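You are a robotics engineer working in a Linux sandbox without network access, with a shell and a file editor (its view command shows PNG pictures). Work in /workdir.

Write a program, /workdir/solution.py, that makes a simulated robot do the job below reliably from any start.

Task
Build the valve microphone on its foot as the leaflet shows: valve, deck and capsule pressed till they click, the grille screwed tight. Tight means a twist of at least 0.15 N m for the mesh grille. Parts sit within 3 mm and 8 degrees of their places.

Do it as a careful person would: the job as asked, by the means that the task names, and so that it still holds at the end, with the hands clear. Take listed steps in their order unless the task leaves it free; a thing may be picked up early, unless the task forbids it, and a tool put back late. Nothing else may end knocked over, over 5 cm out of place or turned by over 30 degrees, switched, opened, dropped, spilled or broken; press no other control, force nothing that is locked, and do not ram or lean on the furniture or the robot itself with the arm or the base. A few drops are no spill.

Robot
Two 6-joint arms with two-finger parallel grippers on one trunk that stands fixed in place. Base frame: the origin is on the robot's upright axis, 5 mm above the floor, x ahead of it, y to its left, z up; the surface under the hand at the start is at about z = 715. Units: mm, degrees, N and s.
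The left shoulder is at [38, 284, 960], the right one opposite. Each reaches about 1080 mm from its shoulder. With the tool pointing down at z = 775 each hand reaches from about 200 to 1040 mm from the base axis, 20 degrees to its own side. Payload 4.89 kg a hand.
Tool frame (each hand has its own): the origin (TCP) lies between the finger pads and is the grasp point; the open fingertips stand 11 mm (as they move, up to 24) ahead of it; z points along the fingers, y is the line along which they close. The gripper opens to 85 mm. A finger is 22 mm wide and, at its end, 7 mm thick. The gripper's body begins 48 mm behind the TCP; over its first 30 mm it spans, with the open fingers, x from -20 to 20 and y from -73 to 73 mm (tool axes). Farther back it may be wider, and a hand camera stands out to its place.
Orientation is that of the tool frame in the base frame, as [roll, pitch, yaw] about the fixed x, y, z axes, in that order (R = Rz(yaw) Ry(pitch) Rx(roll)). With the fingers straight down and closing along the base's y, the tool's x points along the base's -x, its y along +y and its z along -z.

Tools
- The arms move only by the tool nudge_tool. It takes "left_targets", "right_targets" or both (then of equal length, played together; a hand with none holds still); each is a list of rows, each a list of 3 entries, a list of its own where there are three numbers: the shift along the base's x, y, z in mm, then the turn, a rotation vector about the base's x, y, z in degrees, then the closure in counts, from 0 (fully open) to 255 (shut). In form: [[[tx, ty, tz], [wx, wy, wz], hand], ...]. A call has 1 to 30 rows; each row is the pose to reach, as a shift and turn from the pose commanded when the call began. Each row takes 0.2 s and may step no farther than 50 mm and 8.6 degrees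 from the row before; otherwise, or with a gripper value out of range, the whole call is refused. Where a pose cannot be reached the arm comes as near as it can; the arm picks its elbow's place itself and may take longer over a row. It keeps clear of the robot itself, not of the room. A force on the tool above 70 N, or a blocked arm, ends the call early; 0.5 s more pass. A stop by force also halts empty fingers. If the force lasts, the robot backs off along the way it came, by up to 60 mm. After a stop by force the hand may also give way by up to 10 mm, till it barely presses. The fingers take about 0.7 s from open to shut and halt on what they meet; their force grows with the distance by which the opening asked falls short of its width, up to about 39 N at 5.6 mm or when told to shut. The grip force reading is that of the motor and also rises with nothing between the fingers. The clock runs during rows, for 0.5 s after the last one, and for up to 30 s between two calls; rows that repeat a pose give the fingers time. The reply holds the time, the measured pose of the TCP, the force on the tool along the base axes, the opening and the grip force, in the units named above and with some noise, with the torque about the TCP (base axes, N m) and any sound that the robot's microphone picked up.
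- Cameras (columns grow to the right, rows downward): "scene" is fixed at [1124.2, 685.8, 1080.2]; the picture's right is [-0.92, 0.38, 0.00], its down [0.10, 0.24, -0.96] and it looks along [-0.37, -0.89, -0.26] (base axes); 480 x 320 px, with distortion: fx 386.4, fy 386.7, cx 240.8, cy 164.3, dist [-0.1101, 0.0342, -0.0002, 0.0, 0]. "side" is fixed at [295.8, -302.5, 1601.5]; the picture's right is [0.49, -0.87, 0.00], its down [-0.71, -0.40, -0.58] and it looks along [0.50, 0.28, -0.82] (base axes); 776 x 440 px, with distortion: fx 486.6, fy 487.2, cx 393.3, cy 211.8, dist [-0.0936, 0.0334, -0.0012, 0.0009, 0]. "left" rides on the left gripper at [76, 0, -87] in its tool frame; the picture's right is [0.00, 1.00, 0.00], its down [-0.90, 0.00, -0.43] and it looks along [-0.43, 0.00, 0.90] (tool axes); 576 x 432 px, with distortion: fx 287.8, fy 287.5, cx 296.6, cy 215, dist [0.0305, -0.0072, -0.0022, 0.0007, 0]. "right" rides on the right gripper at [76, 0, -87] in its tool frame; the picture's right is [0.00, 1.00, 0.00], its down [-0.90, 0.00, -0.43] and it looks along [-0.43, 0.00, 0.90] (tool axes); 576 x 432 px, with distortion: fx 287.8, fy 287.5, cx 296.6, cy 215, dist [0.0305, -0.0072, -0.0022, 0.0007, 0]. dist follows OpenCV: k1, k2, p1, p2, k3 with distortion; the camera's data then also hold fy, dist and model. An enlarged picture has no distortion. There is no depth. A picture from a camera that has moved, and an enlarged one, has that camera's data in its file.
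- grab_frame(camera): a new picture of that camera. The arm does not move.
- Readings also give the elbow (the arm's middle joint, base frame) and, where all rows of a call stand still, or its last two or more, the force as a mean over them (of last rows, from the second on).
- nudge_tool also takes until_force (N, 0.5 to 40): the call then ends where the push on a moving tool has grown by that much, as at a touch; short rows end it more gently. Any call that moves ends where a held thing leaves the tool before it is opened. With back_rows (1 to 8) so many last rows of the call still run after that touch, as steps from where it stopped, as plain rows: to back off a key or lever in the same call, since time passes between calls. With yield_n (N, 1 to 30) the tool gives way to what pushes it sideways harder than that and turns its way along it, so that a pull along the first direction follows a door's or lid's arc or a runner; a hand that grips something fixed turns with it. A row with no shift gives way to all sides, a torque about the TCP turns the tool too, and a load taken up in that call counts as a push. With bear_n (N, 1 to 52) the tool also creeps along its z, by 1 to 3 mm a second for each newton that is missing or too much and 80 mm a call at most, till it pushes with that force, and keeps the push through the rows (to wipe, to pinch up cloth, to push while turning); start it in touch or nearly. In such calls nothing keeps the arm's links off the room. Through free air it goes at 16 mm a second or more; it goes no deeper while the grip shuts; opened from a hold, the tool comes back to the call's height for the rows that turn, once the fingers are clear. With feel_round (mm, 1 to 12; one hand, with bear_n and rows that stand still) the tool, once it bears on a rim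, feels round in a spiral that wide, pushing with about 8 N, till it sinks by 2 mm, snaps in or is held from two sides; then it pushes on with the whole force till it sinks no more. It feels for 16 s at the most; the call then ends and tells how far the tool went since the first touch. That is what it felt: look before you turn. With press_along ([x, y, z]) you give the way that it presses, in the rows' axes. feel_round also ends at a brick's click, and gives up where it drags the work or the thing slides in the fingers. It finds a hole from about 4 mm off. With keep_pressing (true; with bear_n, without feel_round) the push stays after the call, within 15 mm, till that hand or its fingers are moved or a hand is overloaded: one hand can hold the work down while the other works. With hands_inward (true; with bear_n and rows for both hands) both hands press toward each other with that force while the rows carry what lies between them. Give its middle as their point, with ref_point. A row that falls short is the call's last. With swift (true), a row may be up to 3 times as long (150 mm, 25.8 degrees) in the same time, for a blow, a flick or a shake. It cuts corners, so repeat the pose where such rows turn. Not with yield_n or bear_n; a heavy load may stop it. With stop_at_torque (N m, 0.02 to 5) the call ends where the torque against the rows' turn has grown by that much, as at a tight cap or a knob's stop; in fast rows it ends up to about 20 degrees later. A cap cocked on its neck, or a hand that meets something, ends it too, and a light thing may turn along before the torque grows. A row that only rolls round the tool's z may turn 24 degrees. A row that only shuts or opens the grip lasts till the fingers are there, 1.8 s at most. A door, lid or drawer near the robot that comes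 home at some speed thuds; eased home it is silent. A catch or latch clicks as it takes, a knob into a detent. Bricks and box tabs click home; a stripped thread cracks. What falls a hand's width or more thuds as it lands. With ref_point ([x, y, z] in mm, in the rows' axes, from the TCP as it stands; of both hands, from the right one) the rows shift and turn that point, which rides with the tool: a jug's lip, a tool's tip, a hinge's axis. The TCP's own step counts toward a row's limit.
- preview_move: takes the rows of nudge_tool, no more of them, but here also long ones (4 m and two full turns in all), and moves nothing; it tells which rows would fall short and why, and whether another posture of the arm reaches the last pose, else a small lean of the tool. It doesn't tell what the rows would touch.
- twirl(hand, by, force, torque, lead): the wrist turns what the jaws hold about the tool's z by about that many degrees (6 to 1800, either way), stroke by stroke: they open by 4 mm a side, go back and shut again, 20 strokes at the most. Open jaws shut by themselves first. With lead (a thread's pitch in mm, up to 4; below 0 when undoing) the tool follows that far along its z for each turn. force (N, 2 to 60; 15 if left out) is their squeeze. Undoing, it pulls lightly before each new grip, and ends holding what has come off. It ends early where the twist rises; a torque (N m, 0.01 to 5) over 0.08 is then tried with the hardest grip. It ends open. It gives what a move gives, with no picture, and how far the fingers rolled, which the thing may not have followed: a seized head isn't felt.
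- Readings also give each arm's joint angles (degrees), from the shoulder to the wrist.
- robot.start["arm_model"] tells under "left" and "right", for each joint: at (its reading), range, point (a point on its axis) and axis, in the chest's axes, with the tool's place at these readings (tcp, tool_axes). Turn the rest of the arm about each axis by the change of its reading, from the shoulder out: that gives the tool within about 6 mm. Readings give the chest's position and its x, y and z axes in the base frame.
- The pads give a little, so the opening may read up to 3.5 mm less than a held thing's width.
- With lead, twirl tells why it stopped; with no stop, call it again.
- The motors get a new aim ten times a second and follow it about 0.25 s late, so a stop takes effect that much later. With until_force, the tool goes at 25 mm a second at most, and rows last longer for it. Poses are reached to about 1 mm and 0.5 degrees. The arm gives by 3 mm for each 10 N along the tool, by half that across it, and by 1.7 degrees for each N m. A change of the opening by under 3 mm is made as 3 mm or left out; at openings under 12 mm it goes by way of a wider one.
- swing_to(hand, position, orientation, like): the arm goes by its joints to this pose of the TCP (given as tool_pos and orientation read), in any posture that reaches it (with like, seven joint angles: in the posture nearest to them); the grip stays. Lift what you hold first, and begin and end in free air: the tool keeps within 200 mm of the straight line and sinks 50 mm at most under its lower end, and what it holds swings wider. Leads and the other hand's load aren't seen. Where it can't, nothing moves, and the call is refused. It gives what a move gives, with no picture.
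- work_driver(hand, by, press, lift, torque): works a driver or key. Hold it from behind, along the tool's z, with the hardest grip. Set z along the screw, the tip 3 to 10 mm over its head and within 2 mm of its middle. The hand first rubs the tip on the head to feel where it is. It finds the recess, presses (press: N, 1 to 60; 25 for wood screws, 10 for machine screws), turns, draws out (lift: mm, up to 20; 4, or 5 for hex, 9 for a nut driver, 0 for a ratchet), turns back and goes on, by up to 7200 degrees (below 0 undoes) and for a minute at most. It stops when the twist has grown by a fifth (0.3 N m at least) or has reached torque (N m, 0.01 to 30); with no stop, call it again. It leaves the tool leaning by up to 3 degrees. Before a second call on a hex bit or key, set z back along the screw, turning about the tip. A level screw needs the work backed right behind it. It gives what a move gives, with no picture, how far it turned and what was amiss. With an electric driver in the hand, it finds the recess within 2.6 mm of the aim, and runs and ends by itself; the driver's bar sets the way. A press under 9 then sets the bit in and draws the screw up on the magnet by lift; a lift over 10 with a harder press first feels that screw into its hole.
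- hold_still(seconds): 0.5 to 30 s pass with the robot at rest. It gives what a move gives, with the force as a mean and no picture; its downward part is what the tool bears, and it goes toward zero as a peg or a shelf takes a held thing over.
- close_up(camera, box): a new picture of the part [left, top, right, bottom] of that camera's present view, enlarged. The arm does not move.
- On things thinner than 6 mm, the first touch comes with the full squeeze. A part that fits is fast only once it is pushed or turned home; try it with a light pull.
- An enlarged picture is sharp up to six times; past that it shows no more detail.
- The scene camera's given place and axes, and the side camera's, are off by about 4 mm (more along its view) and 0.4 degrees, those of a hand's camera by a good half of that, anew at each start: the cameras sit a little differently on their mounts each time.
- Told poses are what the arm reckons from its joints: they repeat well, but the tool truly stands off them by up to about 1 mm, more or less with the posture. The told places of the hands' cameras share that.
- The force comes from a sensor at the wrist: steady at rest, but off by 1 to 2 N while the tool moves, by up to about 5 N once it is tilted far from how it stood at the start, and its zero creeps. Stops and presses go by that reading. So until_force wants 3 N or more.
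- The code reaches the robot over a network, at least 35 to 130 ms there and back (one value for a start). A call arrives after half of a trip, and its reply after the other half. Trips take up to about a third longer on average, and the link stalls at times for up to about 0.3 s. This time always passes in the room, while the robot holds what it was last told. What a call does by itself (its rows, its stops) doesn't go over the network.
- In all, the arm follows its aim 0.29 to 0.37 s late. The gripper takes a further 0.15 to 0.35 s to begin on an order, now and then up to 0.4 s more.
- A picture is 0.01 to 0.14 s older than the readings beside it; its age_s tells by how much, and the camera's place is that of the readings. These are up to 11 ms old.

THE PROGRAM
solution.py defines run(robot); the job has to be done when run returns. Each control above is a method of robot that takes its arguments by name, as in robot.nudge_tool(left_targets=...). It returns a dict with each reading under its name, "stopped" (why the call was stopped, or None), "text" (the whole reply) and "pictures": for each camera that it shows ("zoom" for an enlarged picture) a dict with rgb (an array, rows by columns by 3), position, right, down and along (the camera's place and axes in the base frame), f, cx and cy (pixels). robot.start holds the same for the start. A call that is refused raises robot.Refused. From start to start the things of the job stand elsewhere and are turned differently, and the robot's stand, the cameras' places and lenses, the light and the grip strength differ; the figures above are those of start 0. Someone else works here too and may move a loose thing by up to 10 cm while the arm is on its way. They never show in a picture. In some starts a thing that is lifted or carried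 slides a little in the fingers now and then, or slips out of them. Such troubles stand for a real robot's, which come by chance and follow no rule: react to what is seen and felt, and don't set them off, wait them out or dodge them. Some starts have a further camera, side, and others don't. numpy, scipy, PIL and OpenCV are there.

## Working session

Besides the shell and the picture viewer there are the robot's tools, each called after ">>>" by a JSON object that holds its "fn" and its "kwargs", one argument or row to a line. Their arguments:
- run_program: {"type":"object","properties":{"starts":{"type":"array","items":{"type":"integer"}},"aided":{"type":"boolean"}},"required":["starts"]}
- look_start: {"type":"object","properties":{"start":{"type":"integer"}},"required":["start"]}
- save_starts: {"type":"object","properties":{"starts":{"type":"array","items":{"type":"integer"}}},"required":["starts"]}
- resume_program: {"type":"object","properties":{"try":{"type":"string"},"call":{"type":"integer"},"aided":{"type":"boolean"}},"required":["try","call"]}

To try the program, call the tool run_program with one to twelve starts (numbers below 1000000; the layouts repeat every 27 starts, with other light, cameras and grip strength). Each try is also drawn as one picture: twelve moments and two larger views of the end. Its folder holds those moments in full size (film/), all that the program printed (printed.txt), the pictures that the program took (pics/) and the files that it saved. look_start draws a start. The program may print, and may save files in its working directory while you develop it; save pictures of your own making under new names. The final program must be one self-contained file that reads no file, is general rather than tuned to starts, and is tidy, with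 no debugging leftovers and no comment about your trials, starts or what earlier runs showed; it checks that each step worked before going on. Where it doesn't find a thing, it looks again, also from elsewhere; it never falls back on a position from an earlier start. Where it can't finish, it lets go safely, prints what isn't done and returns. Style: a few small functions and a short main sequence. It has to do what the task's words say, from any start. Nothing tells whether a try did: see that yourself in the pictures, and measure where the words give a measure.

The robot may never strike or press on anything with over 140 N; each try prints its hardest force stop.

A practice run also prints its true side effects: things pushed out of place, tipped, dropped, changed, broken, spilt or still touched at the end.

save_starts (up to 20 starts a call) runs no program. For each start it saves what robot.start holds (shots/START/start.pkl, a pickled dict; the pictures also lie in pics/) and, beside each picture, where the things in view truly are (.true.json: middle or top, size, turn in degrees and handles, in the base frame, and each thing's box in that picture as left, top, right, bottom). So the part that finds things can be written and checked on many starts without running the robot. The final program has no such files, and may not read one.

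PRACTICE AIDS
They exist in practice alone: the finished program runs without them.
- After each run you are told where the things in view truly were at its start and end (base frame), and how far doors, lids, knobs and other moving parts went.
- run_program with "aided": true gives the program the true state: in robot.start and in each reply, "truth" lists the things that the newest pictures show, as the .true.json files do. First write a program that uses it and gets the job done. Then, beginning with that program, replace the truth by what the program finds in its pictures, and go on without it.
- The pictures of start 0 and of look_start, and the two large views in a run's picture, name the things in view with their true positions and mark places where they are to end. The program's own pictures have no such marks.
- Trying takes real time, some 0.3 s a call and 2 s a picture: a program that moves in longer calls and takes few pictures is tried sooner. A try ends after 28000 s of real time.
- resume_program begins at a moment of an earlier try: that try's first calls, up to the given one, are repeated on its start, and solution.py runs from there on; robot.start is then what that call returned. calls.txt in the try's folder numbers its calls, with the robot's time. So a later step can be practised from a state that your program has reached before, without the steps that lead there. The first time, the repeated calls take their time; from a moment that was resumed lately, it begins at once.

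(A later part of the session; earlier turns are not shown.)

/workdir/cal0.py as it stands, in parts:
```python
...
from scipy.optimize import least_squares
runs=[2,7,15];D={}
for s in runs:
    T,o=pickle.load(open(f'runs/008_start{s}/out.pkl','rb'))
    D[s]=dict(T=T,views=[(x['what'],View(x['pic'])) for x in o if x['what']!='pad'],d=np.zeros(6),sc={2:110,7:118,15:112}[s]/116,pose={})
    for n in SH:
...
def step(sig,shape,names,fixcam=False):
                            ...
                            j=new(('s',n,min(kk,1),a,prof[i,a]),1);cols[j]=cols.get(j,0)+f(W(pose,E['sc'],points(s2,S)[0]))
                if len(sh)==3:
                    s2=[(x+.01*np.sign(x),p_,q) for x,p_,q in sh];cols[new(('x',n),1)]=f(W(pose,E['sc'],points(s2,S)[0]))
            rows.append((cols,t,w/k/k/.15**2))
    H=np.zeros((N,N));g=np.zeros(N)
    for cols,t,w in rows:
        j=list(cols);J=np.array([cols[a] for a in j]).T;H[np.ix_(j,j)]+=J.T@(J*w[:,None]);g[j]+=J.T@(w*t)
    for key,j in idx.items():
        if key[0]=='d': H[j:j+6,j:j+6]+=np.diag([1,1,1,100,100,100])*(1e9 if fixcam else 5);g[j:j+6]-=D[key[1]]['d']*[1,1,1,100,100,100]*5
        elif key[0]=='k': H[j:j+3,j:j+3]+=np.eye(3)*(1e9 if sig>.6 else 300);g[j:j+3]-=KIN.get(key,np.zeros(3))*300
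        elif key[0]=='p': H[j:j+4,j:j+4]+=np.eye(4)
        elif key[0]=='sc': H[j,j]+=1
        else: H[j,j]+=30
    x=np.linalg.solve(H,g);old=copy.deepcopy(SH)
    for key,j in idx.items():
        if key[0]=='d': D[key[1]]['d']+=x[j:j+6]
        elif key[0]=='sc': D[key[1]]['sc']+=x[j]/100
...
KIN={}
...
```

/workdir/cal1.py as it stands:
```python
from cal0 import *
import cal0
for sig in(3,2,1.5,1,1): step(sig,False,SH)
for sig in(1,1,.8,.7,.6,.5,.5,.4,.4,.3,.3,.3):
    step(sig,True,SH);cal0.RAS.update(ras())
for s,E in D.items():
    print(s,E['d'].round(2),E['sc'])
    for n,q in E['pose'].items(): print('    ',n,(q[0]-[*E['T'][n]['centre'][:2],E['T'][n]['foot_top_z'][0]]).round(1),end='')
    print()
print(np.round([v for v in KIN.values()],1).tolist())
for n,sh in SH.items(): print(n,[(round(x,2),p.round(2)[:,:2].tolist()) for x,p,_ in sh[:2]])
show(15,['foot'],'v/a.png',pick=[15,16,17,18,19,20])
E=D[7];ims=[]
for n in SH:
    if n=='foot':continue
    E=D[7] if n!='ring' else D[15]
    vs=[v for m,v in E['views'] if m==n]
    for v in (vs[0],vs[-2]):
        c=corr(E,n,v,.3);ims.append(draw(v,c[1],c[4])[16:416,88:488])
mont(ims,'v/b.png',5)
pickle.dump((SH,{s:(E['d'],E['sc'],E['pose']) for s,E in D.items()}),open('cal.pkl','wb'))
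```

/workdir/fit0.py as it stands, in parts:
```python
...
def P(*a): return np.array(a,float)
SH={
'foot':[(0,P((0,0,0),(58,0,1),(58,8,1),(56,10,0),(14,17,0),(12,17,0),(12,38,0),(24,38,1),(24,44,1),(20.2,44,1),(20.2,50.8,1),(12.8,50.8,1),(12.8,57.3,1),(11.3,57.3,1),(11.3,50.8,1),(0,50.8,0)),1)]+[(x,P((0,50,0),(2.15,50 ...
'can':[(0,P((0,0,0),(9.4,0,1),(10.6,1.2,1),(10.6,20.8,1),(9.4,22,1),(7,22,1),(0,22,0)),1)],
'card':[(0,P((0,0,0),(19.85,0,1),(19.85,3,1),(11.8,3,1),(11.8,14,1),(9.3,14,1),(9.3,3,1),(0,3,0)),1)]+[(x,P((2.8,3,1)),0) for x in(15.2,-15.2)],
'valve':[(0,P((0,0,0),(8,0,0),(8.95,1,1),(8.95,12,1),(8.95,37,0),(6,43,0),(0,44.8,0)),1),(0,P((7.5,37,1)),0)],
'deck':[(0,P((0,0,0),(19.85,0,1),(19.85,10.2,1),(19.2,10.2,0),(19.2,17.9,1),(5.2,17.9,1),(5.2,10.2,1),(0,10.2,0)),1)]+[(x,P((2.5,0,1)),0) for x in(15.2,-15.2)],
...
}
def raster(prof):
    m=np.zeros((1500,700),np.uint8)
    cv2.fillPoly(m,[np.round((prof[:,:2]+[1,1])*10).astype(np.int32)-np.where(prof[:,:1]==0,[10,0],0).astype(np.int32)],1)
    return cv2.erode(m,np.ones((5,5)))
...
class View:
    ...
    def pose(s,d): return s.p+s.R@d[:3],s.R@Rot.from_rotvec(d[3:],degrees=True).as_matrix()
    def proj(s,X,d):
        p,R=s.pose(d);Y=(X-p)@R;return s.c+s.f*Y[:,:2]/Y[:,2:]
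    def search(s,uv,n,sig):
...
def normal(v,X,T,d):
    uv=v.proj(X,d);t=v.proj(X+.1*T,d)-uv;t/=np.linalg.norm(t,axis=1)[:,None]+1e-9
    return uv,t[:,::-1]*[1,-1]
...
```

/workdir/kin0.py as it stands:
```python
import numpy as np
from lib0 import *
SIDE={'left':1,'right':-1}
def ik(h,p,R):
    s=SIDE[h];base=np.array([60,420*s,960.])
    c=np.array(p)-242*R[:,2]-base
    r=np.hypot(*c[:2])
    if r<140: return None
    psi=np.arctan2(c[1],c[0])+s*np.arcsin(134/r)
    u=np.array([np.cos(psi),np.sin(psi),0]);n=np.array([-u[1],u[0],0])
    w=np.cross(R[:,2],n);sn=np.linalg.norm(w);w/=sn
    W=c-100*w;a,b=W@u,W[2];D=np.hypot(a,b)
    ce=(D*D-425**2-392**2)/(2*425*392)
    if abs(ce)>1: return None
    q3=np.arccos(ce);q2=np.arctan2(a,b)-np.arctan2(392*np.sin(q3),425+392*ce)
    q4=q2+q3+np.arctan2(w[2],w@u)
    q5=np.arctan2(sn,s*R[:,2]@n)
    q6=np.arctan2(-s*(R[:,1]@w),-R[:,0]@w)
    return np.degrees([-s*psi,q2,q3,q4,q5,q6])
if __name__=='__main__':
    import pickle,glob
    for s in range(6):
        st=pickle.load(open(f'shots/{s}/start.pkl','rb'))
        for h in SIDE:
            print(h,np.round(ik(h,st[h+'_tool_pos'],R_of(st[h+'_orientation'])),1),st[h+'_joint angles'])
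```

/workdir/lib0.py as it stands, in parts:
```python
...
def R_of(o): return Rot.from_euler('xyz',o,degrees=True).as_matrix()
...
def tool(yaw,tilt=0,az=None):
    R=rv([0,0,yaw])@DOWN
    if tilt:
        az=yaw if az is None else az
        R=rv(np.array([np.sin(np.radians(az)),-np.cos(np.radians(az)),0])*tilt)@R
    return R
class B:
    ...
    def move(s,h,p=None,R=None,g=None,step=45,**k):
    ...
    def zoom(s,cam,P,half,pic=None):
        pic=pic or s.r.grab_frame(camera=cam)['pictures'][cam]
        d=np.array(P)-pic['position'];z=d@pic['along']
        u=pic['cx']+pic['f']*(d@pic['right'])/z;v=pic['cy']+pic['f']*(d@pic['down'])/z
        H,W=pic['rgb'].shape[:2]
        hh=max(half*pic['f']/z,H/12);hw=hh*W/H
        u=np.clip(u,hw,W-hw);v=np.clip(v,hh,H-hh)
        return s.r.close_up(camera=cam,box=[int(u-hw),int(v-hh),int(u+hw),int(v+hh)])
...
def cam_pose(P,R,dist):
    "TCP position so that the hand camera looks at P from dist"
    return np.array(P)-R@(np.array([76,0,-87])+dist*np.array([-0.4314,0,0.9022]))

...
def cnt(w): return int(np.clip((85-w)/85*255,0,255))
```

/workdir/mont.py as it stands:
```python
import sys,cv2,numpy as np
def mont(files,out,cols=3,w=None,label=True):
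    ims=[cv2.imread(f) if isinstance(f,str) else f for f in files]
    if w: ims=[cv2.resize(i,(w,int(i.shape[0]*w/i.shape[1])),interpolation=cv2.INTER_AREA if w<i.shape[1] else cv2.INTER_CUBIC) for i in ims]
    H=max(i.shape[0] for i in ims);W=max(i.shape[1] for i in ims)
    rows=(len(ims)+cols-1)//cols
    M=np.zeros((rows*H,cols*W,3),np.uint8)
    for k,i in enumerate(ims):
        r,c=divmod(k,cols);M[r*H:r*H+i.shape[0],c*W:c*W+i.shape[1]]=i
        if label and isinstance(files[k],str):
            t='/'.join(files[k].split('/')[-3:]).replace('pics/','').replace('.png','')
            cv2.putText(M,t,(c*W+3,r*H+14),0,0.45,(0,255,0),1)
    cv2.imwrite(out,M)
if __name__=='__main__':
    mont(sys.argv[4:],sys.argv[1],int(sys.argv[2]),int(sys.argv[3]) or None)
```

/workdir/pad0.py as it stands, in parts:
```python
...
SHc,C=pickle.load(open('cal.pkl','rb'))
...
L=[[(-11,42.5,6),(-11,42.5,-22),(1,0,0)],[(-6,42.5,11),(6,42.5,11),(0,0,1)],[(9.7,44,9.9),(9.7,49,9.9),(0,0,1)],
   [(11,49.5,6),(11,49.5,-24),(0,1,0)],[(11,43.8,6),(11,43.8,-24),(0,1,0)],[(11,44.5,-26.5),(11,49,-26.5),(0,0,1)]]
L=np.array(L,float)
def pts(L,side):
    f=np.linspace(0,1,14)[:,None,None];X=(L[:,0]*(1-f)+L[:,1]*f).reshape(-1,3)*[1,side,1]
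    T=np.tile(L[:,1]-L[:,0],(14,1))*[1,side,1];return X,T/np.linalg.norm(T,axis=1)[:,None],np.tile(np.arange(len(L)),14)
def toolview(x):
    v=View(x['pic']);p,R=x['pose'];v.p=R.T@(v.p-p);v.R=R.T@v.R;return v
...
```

View /workdir/v/a.png

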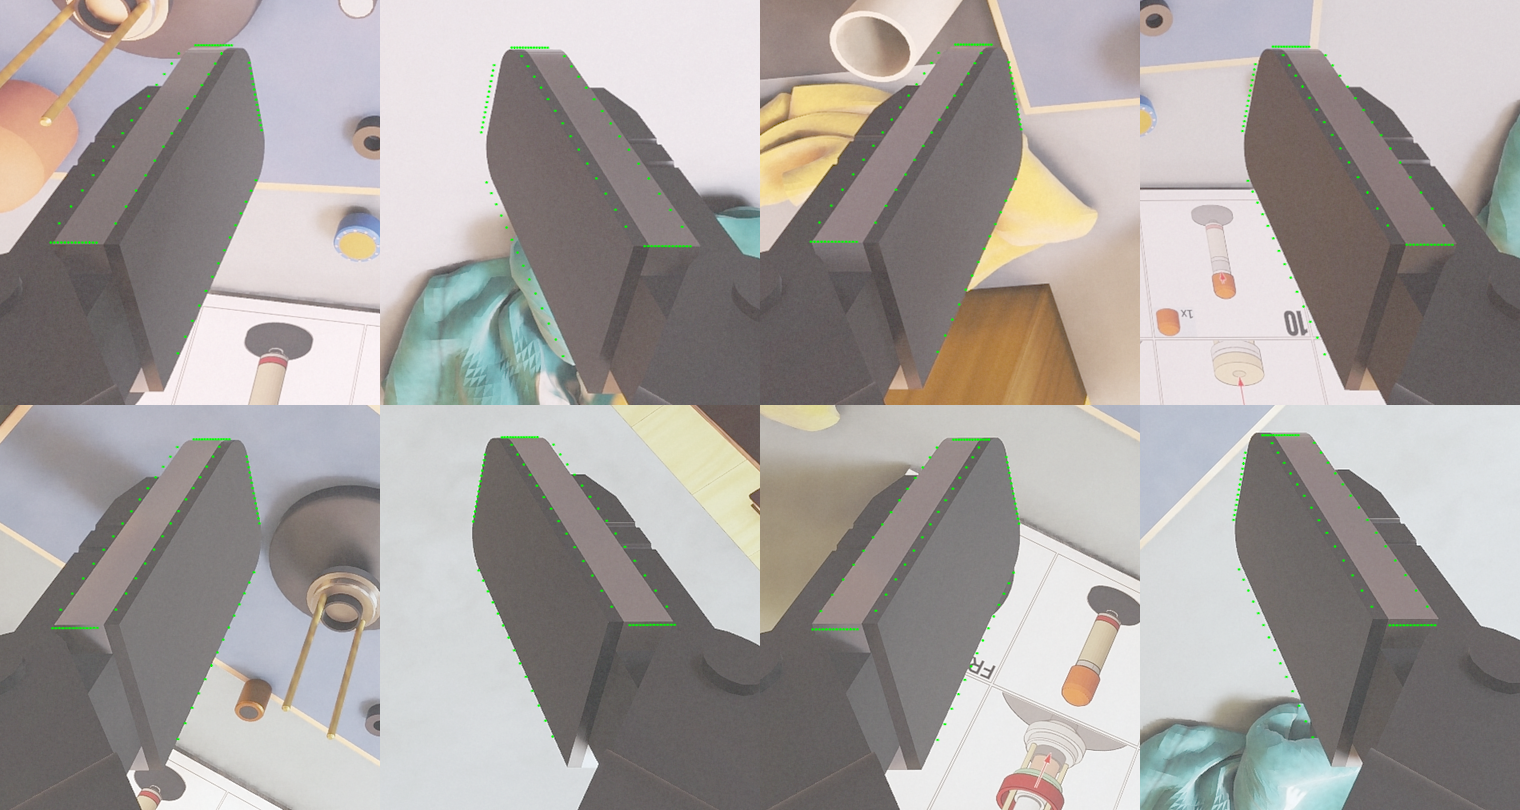

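```bash
cd /workdir && python3 - <<'EOF'
from pad0 import *
from lib0 import R_of
import glob
np.set_printoptions(suppress=True,linewidth=200)
R0=np.array([[0,1,0],[-.9022,0,-.4314],[-.4314,0,.9022]]).T
for s in (2,7):
    T,o=pickle.load(open(f'runs/008_start{s}/out.pkl','rb'))
    last=None;A=[]
    for x in o:
        if x['hand']!='left':continue
        v=toolview(x);a=np.r_[v.p,Rot.from_matrix(v.R@R0.T).as_rotvec(degrees=True)].round(2)
        if last is None or abs(a-last).max()>0: A.append(a)
        last=a
    print(s,len(A));print(np.array(A))
for h in('left','right'):
    A=[]
    for f in glob.glob('shots/*/start.pkl'):
        st=pickle.load(open(f,'rb'));v=toolview(dict(pic=st['pictures'][h],pose=(np.array(st[h+'_tool_pos']),R_of(st[h+'_orientation']))))
        A.append(np.r_[v.p,Rot.from_matrix(v.R@R0.T).as_rotvec(degrees=True)])
    print(h,np.mean(A,0).round(2),np.std(A,0).round(2))
EOF
```

```text
2 41
[[ 74.2   -0.63 -86.6    0.02   0.01   0.01]
 [ 74.2   -0.63 -86.5    0.02   0.01   0.  ]
 [ 74.22  -1.08 -86.4    0.    -0.06   0.07]
 [ 74.22  -1.08 -86.4    0.    -0.05   0.07]
 [ 74.2   -1.18 -86.4   -0.    -0.05   0.07]
 [ 74.22  -1.08 -86.4   -0.    -0.05   0.07]
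 [ 74.22  -1.08 -86.4   -0.01  -0.05   0.07]
 [ 74.2   -1.18 -86.4   -0.01  -0.05   0.08]
 [ 74.22  -1.08 -86.4   -0.01  -0.05   0.08]
 [ 74.24  -1.01 -86.34  -0.05   0.02   0.09]
 [ 74.24  -1.01 -86.34  -0.05   0.01   0.09]
 [ 74.24  -1.01 -86.34  -0.05   0.02   0.09]
 [ 73.92  -1.17 -86.46   0.09   0.02  -0.01]
 [ 74.    -1.24 -86.46   0.09   0.02  -0.01]
 [ 73.92  -1.17 -86.46   0.09   0.02  -0.01]
 [ 74.    -1.24 -86.46   0.09   0.02  -0.01]
 [ 73.93  -0.83 -86.39   0.09   0.11   0.08]
 [ 73.81  -0.77 -86.39   0.09   0.11   0.08]
 [ 73.9   -0.74 -86.39   0.09   0.11   0.08]
 [ 74.08  -0.99 -86.51  -0.     0.01   0.04]
 [ 74.09  -0.89 -86.52  -0.     0.01   0.04]
 [ 74.08  -0.99 -86.51   0.     0.01   0.03]
 [ 74.09  -0.89 -86.52   0.     0.01   0.03]
 [ 74.06  -0.89 -86.44  -0.01  -0.     0.1 ]
 [ 74.06  -0.89 -86.44  -0.01  -0.01   0.09]
 [ 74.06  -0.89 -86.44  -0.01  -0.01   0.1 ]
 [ 74.06  -0.89 -86.44  -0.01  -0.01   0.09]
 [ 74.06  -0.89 -86.44  -0.02  -0.01   0.1 ]
 [ 74.19  -0.99 -86.5    0.08   0.06   0.04]
 [ 74.23  -1.08 -86.53   0.08   0.06   0.05]
 [ 74.23  -1.08 -86.53   0.08   0.06   0.04]
 [ 74.19  -0.99 -86.5    0.08   0.06   0.04]
 [ 74.19  -0.99 -86.5    0.08   0.05   0.04]
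 [ 74.19  -0.99 -86.5    0.09   0.05   0.05]
 [ 74.23  -1.08 -86.53   0.09   0.05   0.05]
 [ 74.19  -0.99 -86.5    0.09   0.05   0.04]
 [ 74.01  -0.81 -86.2    0.08  -0.02   0.05]
 [ 74.01  -0.81 -86.2    0.08  -0.02   0.04]
 [ 74.01  -0.81 -86.2    0.08  -0.02   0.05]
 [ 74.01  -0.81 -86.2    0.08  -0.03   0.04]
 [ 74.01  -0.81 -86.2    0.08  -0.03   0.05]]
7 43
[[ 74.05  -1.1  -86.57  -0.07   0.03   0.07]
 [ 73.88  -1.13 -86.41  -0.03   0.07   0.07]
 [ 73.9   -1.04 -86.41  -0.03   0.07   0.07]
 [ 74.12  -0.7  -86.63   0.03   0.1    0.05]
 [ 73.74  -0.84 -86.63   0.03   0.09   0.05]
 [ 73.37  -0.97 -86.63   0.05   0.11   0.06]
 [ 73.18  -1.04 -86.63   0.05   0.11   0.06]
 [ 73.27  -1.01 -86.53   0.05   0.11   0.06]
 [ 73.27  -1.01 -86.53   0.05   0.12   0.06]
 [ 73.18  -1.04 -86.53   0.05   0.12   0.06]
 [ 73.27  -1.01 -86.53   0.05   0.12   0.06]
 [ 73.68  -1.37 -86.8   -0.09   0.09   0.07]
 [ 73.76  -1.43 -86.8   -0.09   0.09   0.07]
 [ 73.68  -1.37 -86.8   -0.09   0.08   0.08]
 [ 73.76  -1.43 -86.8   -0.09   0.08   0.08]
 [ 73.68  -1.37 -86.8   -0.09   0.08   0.08]
 [ 73.76  -1.43 -86.8   -0.08   0.08   0.07]
 [ 73.8   -0.89 -86.47  -0.03   0.03   0.13]
 [ 73.8   -0.89 -86.47  -0.04   0.03   0.13]
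 [ 73.8   -0.89 -86.37  -0.04   0.02   0.13]
 [ 73.8   -0.89 -86.37  -0.04   0.03   0.13]
 [ 73.8   -0.89 -86.47  -0.04   0.03   0.13]
 [ 74.13  -1.26 -86.64  -0.06   0.12   0.11]
 [ 74.13  -1.26 -86.64  -0.06   0.11   0.11]
 [ 74.49  -1.05 -86.45  -0.04   0.1    0.05]
 [ 74.36  -1.1  -86.48  -0.04   0.09   0.06]
 [ 74.43  -1.05 -86.53  -0.04   0.09   0.05]
 [ 74.36  -1.1  -86.48  -0.03   0.09   0.05]
 [ 74.36  -1.1  -86.48  -0.04   0.1    0.05]
 [ 74.49  -1.05 -86.45  -0.04   0.09   0.05]
 [ 74.12  -1.13 -86.57   0.     0.03   0.13]
 [ 74.19  -1.08 -86.62   0.     0.03   0.13]
 [ 74.12  -1.13 -86.57   0.     0.03   0.14]
 [ 74.19  -1.08 -86.62   0.     0.03   0.14]
 [ 74.25  -1.08 -86.54   0.     0.03   0.14]
 [ 74.19  -1.08 -86.62   0.     0.03   0.14]
 [ 74.27  -0.96 -86.22  -0.1    0.06   0.09]
 [ 74.29  -0.87 -86.22  -0.1    0.06   0.09]
 [ 74.27  -0.96 -86.22  -0.1    0.06   0.09]
 [ 74.29  -0.87 -86.22  -0.1    0.06   0.09]
 [ 74.27  -0.96 -86.22  -0.1    0.06   0.09]
 [ 74.27  -0.96 -86.22  -0.1    0.05   0.09]
 [ 74.27  -0.96 -86.22  -0.1    0.06   0.09]]
left [ 74.1   -1.05 -86.55  -0.     0.05  -0.01] [0.16 0.15 0.18 0.05 0.05 0.06]
right [ 76.36   1.44 -87.39  -0.01   0.05   0.01] [0.16 0.19 0.16 0.05 0.06 0.06]
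```

```bash
cd /workdir && cat > pad1.py <<'EOF'
from pad0 import *
from scipy.optimize import least_squares
np.set_printoptions(suppress=True,linewidth=200)
R0=np.array([[0,1,0],[-.9022,0,-.4314],[-.4314,0,.9022]]).T
M={'left':[74.1,-1.05,-86.55],'right':[76.36,1.44,-87.39]}
sets=[]
for s in(2,7,15):
    T,o=pickle.load(open(f'runs/008_start{s}/out.pkl','rb'));o=[x for x in o if x['what']=='pad']
    for k in(0,2,4):
        vs=[]
        for x in o[k:k+2]:
            v=View(x['pic']);v.p=np.array(M[x['hand']]);v.R=Rot.from_rotvec([0,.05,0],degrees=True).as_matrix()@R0;vs.append((x['side'],v))
        sets.append([s,o[k]['hand'],vs,np.zeros(6)])
def lines(a):
    Q=L.copy();Q[2:,:2]+=(Q[2:,2]*a[:4,None])[:,None];Q[[0,3,4,5],:2,0]*=1+a[4]/11;return Q
# coarse: best image shift per pad
for st in sets:
    obs=[]
    for side,v in st[2]:
        X,T,k=pts(L,side);uv,n=normal(v,X,T,st[3])
        gx=cv2.Sobel(v.im,-1,1,0)/8;gy=cv2.Sobel(v.im,-1,0,1)/8
        xx,yy,xy=(gx*gx).sum(2),(gy*gy).sum(2),(gx*gy).sum(2);A=cv2.GaussianBlur(np.dstack([xx-yy,2*xy])/(xx+yy+.15**2)[...,None],(0,0),2)
        c=np.c_[n[:,0]**2-n[:,1]**2,2*n[:,0]*n[:,1]];u=np.round(uv).astype(int)
        S=np.array([[(A[np.clip(u[:,1]+dy,0,430),np.clip(u[:,0]+dx,0,570)]*c).sum() for dx in range(-40,41)] for dy in range(-40,41)])
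        dy,dx=np.array(np.unravel_index(S.argmax(),S.shape))-40;obs.append((v,X,uv+[dx,dy]))
    st[3]=least_squares(lambda d:np.r_[np.concatenate([(v.proj(X,d)-u).ravel() for v,X,u in obs])/10,d*[.3,.3,.3,3,3,3]],np.zeros(6)).x
a=np.zeros(5)
for sig in(4,3,2,2,1.5,1.5,1.5):
    obs=[]
    for i,st in enumerate(sets):
        for side,v in st[2]:
            X,T,k=pts(lines(a),side);uv,n=normal(v,X,T,st[3]);t,w=v.search(uv,n,sig);obs.append((i,side,v,uv+n*t[:,None],n,w,k))
    f=lambda x:np.r_[np.concatenate([((v.proj(pts(lines(x[:5]),side)[0],x[5+6*i:11+6*i])-u)*n).sum(1)*np.sqrt(w)/.4 for i,side,v,u,n,w,k in obs]),x[5:]*np.tile([.5,.5,.5,5,5,5],len(sets))]
    r=least_squares(f,np.r_[a,np.concatenate([st[3] for st in sets])],loss='cauchy');a=r.x[:5]
    for i,st in enumerate(sets): st[3]=r.x[5+6*i:11+6*i]
print(a.round(2),np.median(abs(r.fun))*.4);print(lines(a)[:,:2].round(2).tolist())
for st in sets: print(st[0],st[1],st[3].round(2),C[st[0]][0].round(2) if st[1]=='left' else '')
pickle.dump({st[0]:st[3] for st in sets if st[1]=='left'},open('padd.pkl','wb'))
EOF
time python3 pad1.py
```

```text
[-0.18 -0.08  0.58  0.61 -0.31] 0.07660001931377078
[[[-10.69, 42.5, 6.0], [-10.69, 42.5, -22.0]], [[-6.0, 42.5, 11.0], [6.0, 42.5, 11.0]], [[9.7, 44.0, 9.72], [9.7, 49.0, 9.72]], [[10.69, 49.42, 6.0], [10.69, 49.42, -24.0]], [[10.69, 44.38, 6.0], [10.69, 44.38, -24.0]], [[10.69, 44.5, -25.89], [10.69, 49.0, -25.89]]]
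2 left [ 0.47 -0.52 -0.01 -0.    0.13 -0.18] [ 0.76 -0.6  -0.67 -0.12  0.1  -0.19]
2 right [-2.06  2.21 -0.53  0.17  0.23  0.1 ] 
2 left [ 0.44 -0.58 -0.04 -0.03  0.15 -0.17] [ 0.76 -0.6  -0.67 -0.12  0.1  -0.19]
7 left [ 1.35 -3.47  0.4   0.35 -0.13  0.07] [ 0.49 -0.05  1.64  0.29 -0.12 -0.02]
7 right [-3.04 -1.68  3.42 -0.96 -0.22 -0.07] 
7 left [ 1.26 -3.47  0.4   0.36 -0.08  0.06] [ 0.49 -0.05  1.64  0.29 -0.12 -0.02]
15 left [ 2.07  1.18 -2.28  0.   -0.03  0.21] [ 2.1   1.06 -2.33 -0.03 -0.05  0.21]
15 right [ 0.03 -0.91  1.11  0.18  0.14 -0.2 ] 
15 left [ 2.1   1.24 -2.3   0.04 -0.03  0.22] [ 2.1   1.06 -2.33 -0.03 -0.05  0.21]
real	0m10.164s
user	0m16.051s
sys	0m0.198s
```

```bash
cd /workdir && python3 - <<'EOF'
s=open('fit0.py').read()
a=s.index("SH={");b=s.index("def raster")
s=s[:a]+"""SH={
'foot':[(0,P((0,0,0),(57.9,0,1),(57.9,10.8,1),(14,17,0),(11.8,17,0),(11.8,38,0),(24,38,1),(24,44.1,1),(20.16,44.1,1),(20.16,49.5,1),(12.6,49.5,1),(12.6,57,1),(11.17,57,1),(11.17,49.5,1),(0,49.5,0)),1)]+[(x,P((0,49,0),(2.11,49,0),(2.11,133,1),(1.3,134.1,1),(0,134.1,0)),1) for x in(15.2,-15.2)],
'can':[(0,P((0,0,0),(9.6,0,1),(10.53,1.1,1),(10.53,21.4,1),(9.6,22.5,1),(6.92,22.5,1),(0,22.5,0)),1)],
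'card':[(0,P((0,0,0),(19.7,0,1),(19.7,2.8,1),(11.8,2.8,1),(11.8,13.9,1),(9.2,13.9,1),(9.2,2.8,1),(0,2.8,0)),1)]+[(x,P((2.7,2.8,1)),0) for x in(15.2,-15.2)],
'valve':[(0,P((0,0,0),(8,0,0),(8.94,1,1),(8.94,11.9,1),(5.4,11.9,0),(5.4,35,0),(7.8,35,0),(7.8,38,1),(0,38,0)),1),(0,P((8.8,13,0),(8.8,37,0)),0)],
'deck':[(0,P((0,0,0),(19.8,0,1),(19.8,10,1),(19.4,10,0),(19.4,17.8,1),(5.18,17.8,1),(5.18,10,1),(0,10,0)),1)]+[(x,P((2.5,0,1)),0) for x in(15.2,-15.2)],
'capsule':[(0,P((0,0,0),(3.9,0,1),(5,1.1,1),(5,7.4,1),(14.95,7.4,1),(14.95,18.2,1),(13.97,19.3,1),(11.34,19.3,1),(0,19.3,0)),1)],
'ring':[(0,P((20.6,0,1),(24.2,0,1),(24.2,9.9,1),(20.6,9.9,1),(20.6,0,0)),1)],
'tube':[(0,P((20.6,0,1),(24,0,1),(24,83.5,1),(20.6,83.5,1),(20.6,0,0)),1)],
'grille':[(0,P((20,0,1),(24.1,0,1),(24.1,10.3,1),(24.1,39.6,1),(22,45.5,1),(12,49.3,0),(0,50,0),(0,42,0),(20,42,0),(20,0,0)),1)],
'windscreen':[(0,P((24.8,0,1),(29.45,0,1),(29.45,35.8,1),(27,43.7,0),(18.9,49.8,0),(0,52,0),(0,44,0),(24.8,42,0),(24.8,0,0)),1)],
}
"""+s[b:]
open('fit0.py','w').write(s)
s=open('cal0.py').read()
s=s.replace("d=np.zeros(6),sc={2:110,7:118,15:112}[s]/116","d=PD[s].copy(),sc={2:.9447,7:1.0135,15:.9636}[s]").replace("runs=[2,7,15];","PD=pickle.load(open('padd.pkl','rb'));runs=[2,7,15];")
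s=s.replace("np.diag([1,1,1,100,100,100])*(1e9 if fixcam else 5);g[j:j+6]-=D[key[1]]['d']*[1,1,1,100,100,100]*5","np.diag([1,1,1,10,10,10])*(1e9 if sig>.6 else 300);g[j:j+6]-=(D[key[1]]['d']-PD[key[1]])*[1,1,1,10,10,10]*300")
s=s.replace("KIN={}","KIN={}\nD[2]['pose']['foot'][0][:2]=767,225")
open('cal0.py','w').write(s)
s=open('cal1.py').read()
s=s.replace("for sig in(3,2,1.5,1,1)","for sig in(1.5,1.5,1,1)").replace("'cal.pkl'","'cal2.pkl'").replace("print(np.round([v for v in KIN.values()],1).tolist())","print(np.std([v for v in KIN.values()],0))").replace("(round(x,2),","(round(float(x),2),")
open('cal1.py','w').write(s)
EOF
time python3 cal1.py
```

```text
2 [ 0.66 -0.6  -0.1  -0.11  0.11 -0.2 ] 0.9431482940789193
     foot [1.5 3.9 0.5]     valve [0.6 1.  0.2]     deck [1.  0.5 0.7]     capsule [0.3 0.7 1.3]     tube [0.4 0.9 0.7]     grille [0.2 0.4 1.1]     windscreen [0.6 0.8 0.8]
7 [ 1.71 -3.55  0.38  0.3  -0.13  0.08] 1.0158986624780768
     foot [-0.1  0.6  0.7]     can [-0.   1.  -0.3]     card [-0.1  0.9 -0.5]     valve [-0.6  1.1 -1.1]     deck [-0.7  1.5 -0.6]     capsule [-0.4  1.7  0.3]     tube [-0.6  1.8 -0.8]     grille [-0.5  1.2  0.6]     windscreen [-0.7  1.3 -0.8]
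15 [ 2.11  1.16 -2.33 -0.03 -0.05  0.21] 0.9634665994444145
     foot [-0.2  1.  -0. ]     can [ 0.   0.9 -0.7]     card [0.8 0.9 0.4]     valve [ 0.6  0.7 -0.2]     deck [0.8 0.1 1.1]     capsule [0.4 0.3 0.5]     ring [ 0.5 -0.2  0.6]     tube [ 0.6  1.  -0.1]     grille [1.2 0.8 0.8]     windscreen [1.3 0.3 0.4]
[0.12000428 0.15971189 0.18409911]
foot [(0.0, [[0.0, 0.0], [57.88, 0.0], [57.88, 10.87], [14.0, 17.0], [11.42, 17.0], [11.42, 38.04], [24.01, 38.04], [24.01, 44.06], [20.18, 44.06], [20.18, 49.33], [12.59, 49.33], [12.59, 56.96], [11.17, 56.96], [11.17, 49.33], [0.0, 49.33]]), (15.2, [[0.0, 49.0], [2.11, 49.0], [2.11, 133.02], [1.29, 134.09], [0.0, 134.09]])]
can [(0.0, [[0.0, 0.0], [9.6, 0.0], [10.54, 1.7], [10.54, 21.66], [9.6, 22.77], [6.91, 22.77], [0.0, 22.77]])]
card [(0.0, [[0.0, 0.0], [19.67, 0.0], [19.67, 2.82], [11.8, 2.82], [11.8, 13.89], [9.11, 13.89], [9.11, 2.82], [0.0, 2.82]]), (15.22, [[2.65, 2.92]])]
valve [(0.0, [[0.0, 0.0], [8.0, 0.0], [8.93, 1.35], [8.93, 12.19], [5.44, 12.19], [5.44, 35.0], [7.78, 35.0], [7.78, 37.43], [0.0, 37.43]]), (0.0, [[8.96, 13.0], [8.96, 37.0]])]
deck [(0.0, [[0.0, 0.0], [19.74, 0.0], [19.74, 9.73], [19.77, 9.73], [19.77, 17.63], [5.18, 17.63], [5.18, 9.73], [0.0, 9.73]]), (15.2, [[2.5, 0.0]])]
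capsule [(0.0, [[0.0, 0.0], [4.82, 0.0], [5.09, 0.21], [5.09, 7.1], [14.95, 7.1], [14.95, 17.81], [13.97, 19.02], [11.34, 19.02], [0.0, 19.02]])]
ring [(0.0, [[20.62, 0.0], [24.2, 0.0], [24.2, 9.81], [20.62, 9.81], [20.62, 0.0]])]
tube [(0.0, [[20.59, 0.0], [24.0, 0.0], [24.0, 83.52], [20.59, 83.52], [20.59, 0.0]])]
grille [(0.0, [[20.0, 0.0], [24.28, 0.0], [24.28, 10.21], [24.28, 39.67], [21.95, 45.39], [12.16, 49.71], [0.0, 50.0], [0.0, 42.0], [20.0, 42.0], [20.0, 0.0]])]
windscreen [(0.0, [[24.8, 0.0], [29.47, 0.0], [29.47, 35.79], [26.96, 43.8], [18.93, 49.83], [0.0, 52.0], [0.0, 44.0], [24.8, 42.0], [24.8, 0.0]])]
real	0m42.705s
user	0m39.566s
sys	0m1.126s
```

View /workdir/v/b.png

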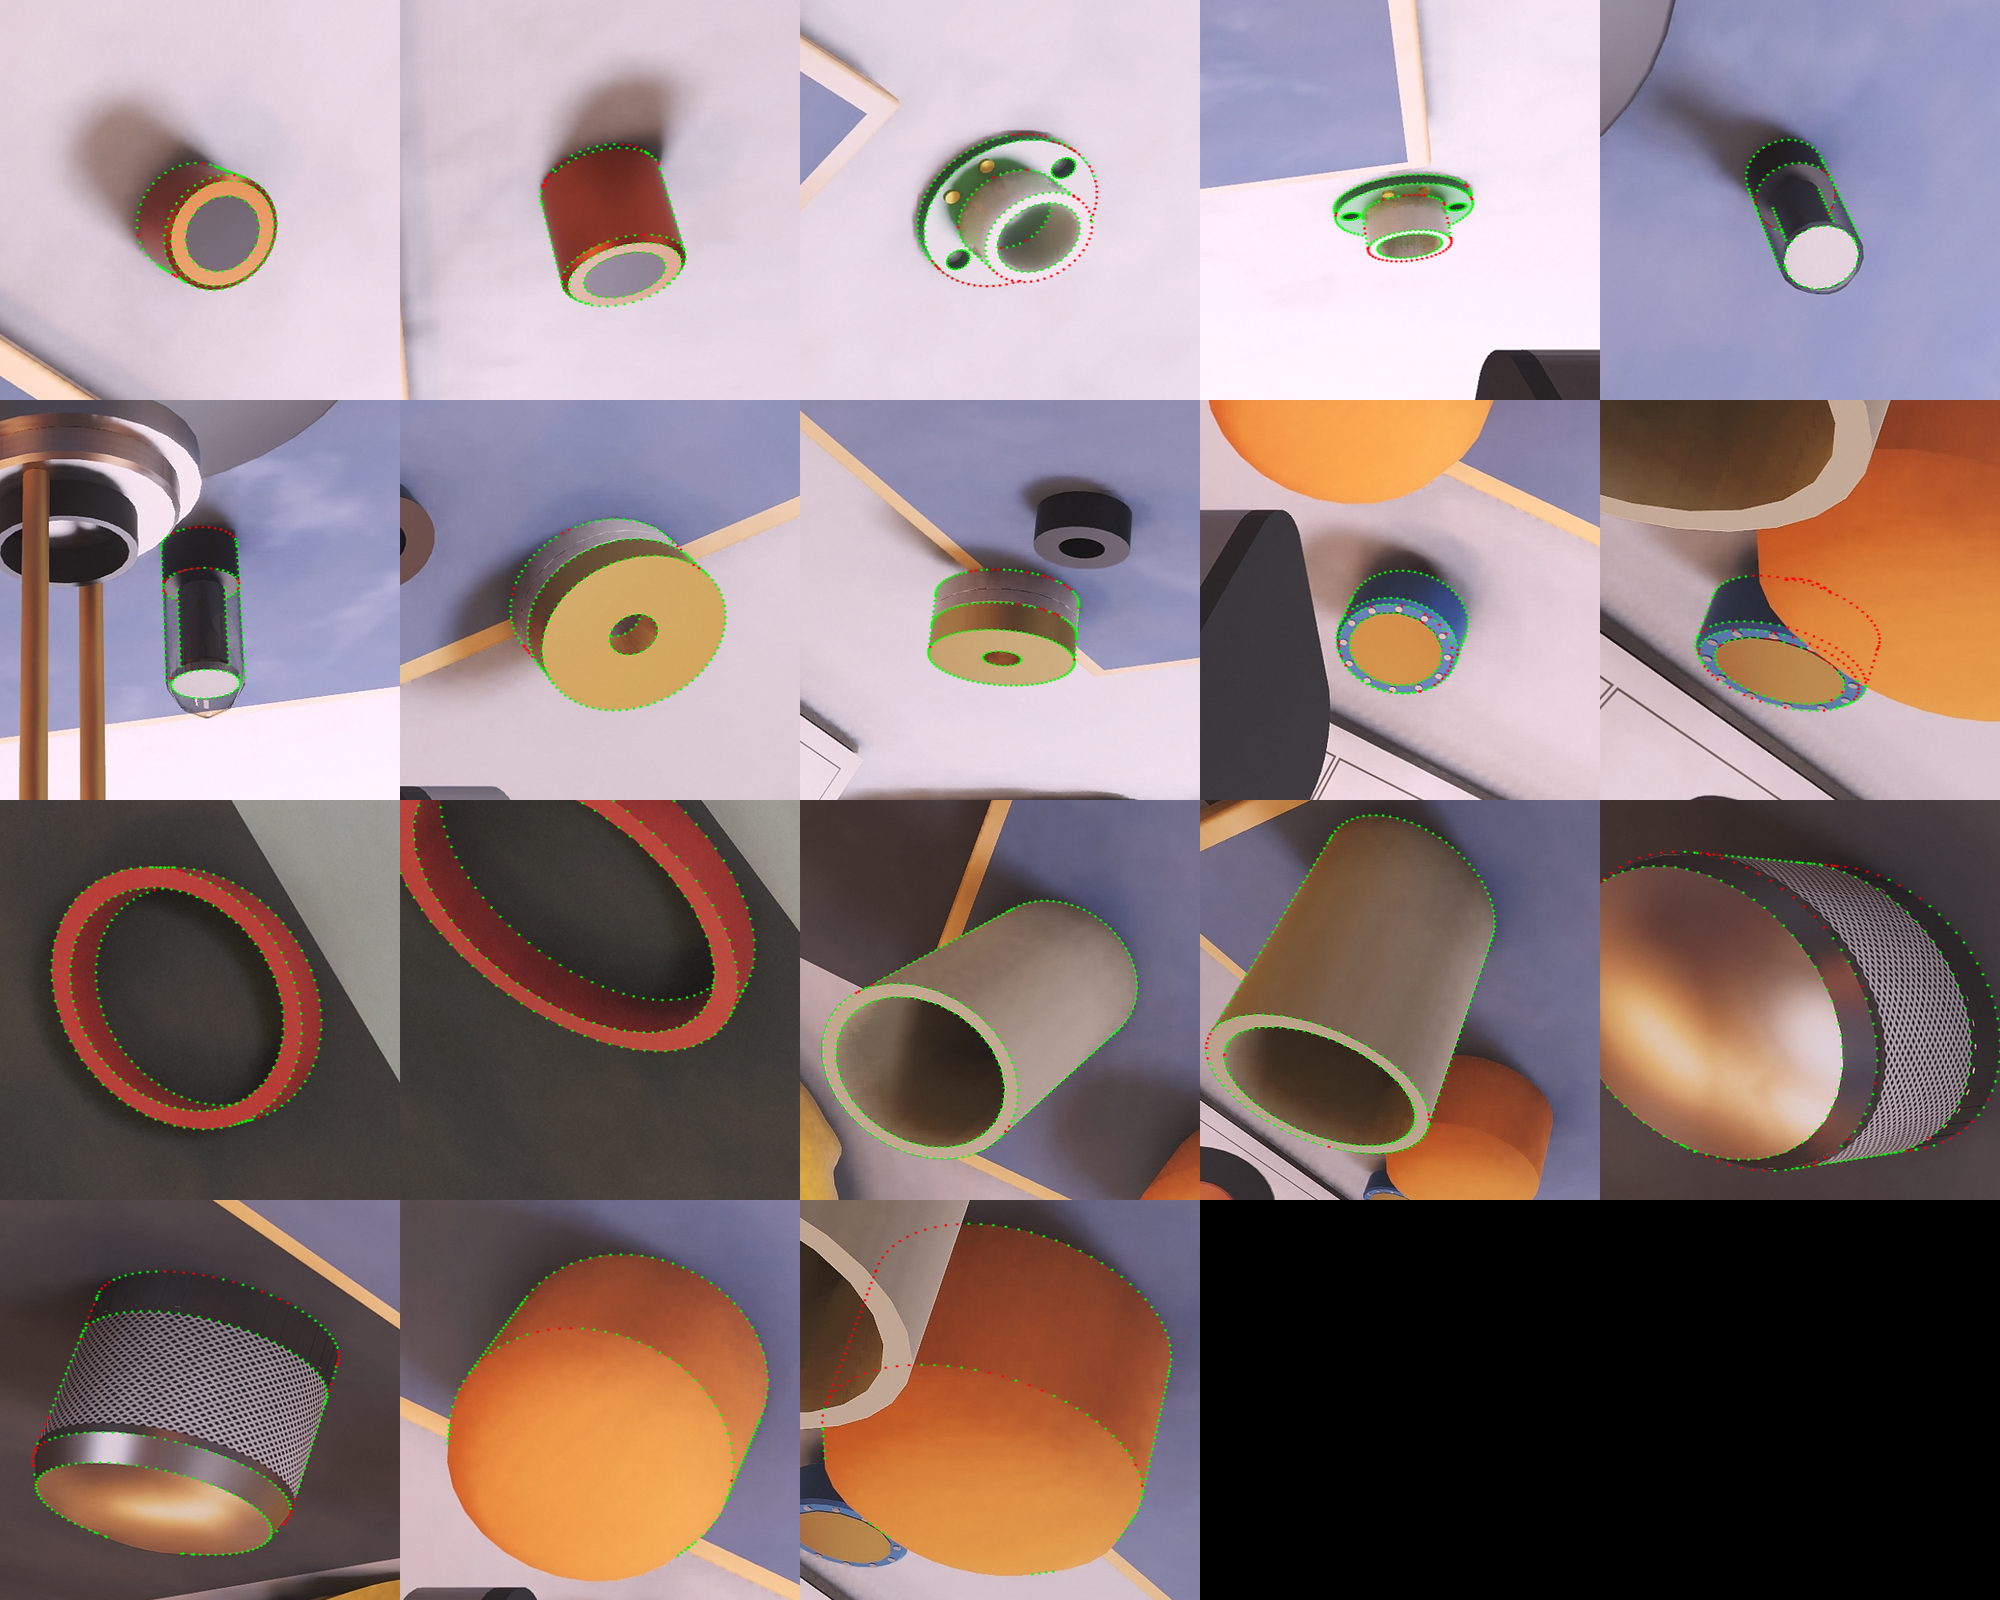

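```bash
cd /workdir
cat > solution.py <<'EOF'
import sys,os,time,pickle
sys.path.insert(0,'/workdir')
from kin0 import *
def run(robot):
    b=B(robot);out=[]
    H=np.array([600,120,950.])
    b.move('right',[560,-300,1050],tool(90,5))
    b.move('left',H,tool(0));
    RL=tool(90,65);b.move('right',cam_pose(H+[0,0,70],RL,450),RL)
    for yaw,w in [(0,85),(0,20),(90,85),(90,48),(90,20),(-90,20)]:
        b.move('left',H,tool(yaw),g=cnt(w));b.move('left',H,tool(yaw));b.move('left',H,tool(yaw))
        r=b.zoom('right',H+[0,0,65],115)
        out.append((b.pose('left'),b.s['left_width'],r['pictures']['zoom']))
    pickle.dump(out,open('out.pkl','wb'))
EOF
```

```text
(no output)
```

>>> {"fn": "run_program", "kwargs": {
  "starts": [2]
}}

```text
start 2: the program ran to its end; ended at 30 s after 33 calls; force stops 0; side effects: none; picture: runs/009_start2/film.png
truly, at the start (base frame, mm): transformer can middle [950.0, 403.0, 727.0], turned 88.0 degrees; round circuit card middle [825.0, 444.0, 731.0], turned 58.0 degrees; trim ring middle [659.0, 118.0, 733.0], turned 88.0 degrees; body tube middle [797.0, -22.0, 757.0], turned -81.0 degrees; foam windscreen middle [869.0, 133.0, 754.0], turned -94.0 degrees; miniature valve middle [773.0, 329.0, 750.0], turned -94.0 degrees; capsule deck middle [636.0, 278.0, 725.0], turned -41.0 degrees; microphone capsule middle [954.0, 306.0, 726.0], turned -149.0 degrees; mesh grille middle [713.0, -22.0, 741.0], turned -88.0 degrees; microphone foot middle [767.0, 225.0, 792.0], turned -94.0 degrees; capsule holder middle [876.0, 323.0, 734.0], turned -94.0 degrees; microphone job board middle [792.0, 223.0, 723.0], turned -94.0 degrees
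truly, at the end (base frame, mm): transformer can middle [950.0, 403.0, 727.0], turned 88.0 degrees; round circuit card middle [825.0, 444.0, 731.0], turned 58.0 degrees; trim ring middle [659.0, 118.0, 733.0], turned 88.0 degrees; body tube middle [797.0, -22.0, 757.0], turned -81.0 degrees; foam windscreen middle [869.0, 133.0, 754.0], turned -94.0 degrees; miniature valve middle [773.0, 329.0, 750.0], turned -94.0 degrees; capsule deck middle [636.0, 278.0, 725.0], turned -41.0 degrees; microphone capsule middle [954.0, 306.0, 726.0], turned -149.0 degrees; mesh grille middle [713.0, -22.0, 741.0], turned -88.0 degrees; microphone foot middle [767.0, 225.0, 792.0], turned -94.0 degrees; microphone job board middle [792.0, 223.0, 723.0], turned -94.0 degrees; capsule holder middle [876.0, 323.0, 734.0], turned -94.0 degrees
```

```bash
cd /workdir && python3 - <<'EOF'
from fit0 import *
from mont import mont
import glob
o=pickle.load(open(sorted(glob.glob('runs/*_start2/out.pkl'))[-1],'rb'));ims=[]
for k,((p,R),w,pic) in enumerate(o):
    v=View(pic);ax=0 if k<2 else 1
    A,Z=np.meshgrid(np.arange(-120,120,.4),np.arange(-175,45,.4))
    X=p+A[...,None]*R[:,ax]+Z[...,None]*R[:,2]
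    uv=v.proj(X.reshape(-1,3),np.array([-2.06,2.21,-.53,.17,.23,.1])).reshape(*A.shape,2).astype('f4')
    im=cv2.remap((np.sqrt(pic['rgb'][...,::-1]/255.)*255).astype('u1'),uv[...,0],uv[...,1],cv2.INTER_CUBIC)
    for a in range(-120,121,20): cv2.line(im,(int((a+120)/.4),0),(int((a+120)/.4),600),(0,255,0) if a else (0,0,255),1);cv2.putText(im,str(a),(int((a+120)/.4)+2,545),0,.4,(255,0,0))
    for z in range(-160,41,20): cv2.line(im,(0,int((z+175)/.4)),(600,int((z+175)/.4)),(0,255,0) if z else (0,0,255),1);cv2.putText(im,str(z),(2,int((z+175)/.4)-2),0,.4,(255,0,0))
    cv2.putText(im,f'w {w}',(500,20),0,.6,(0,0,255),2);ims.append(im)
mont(ims,'v/a.png',3)
EOF
```

```text
(no output)
```

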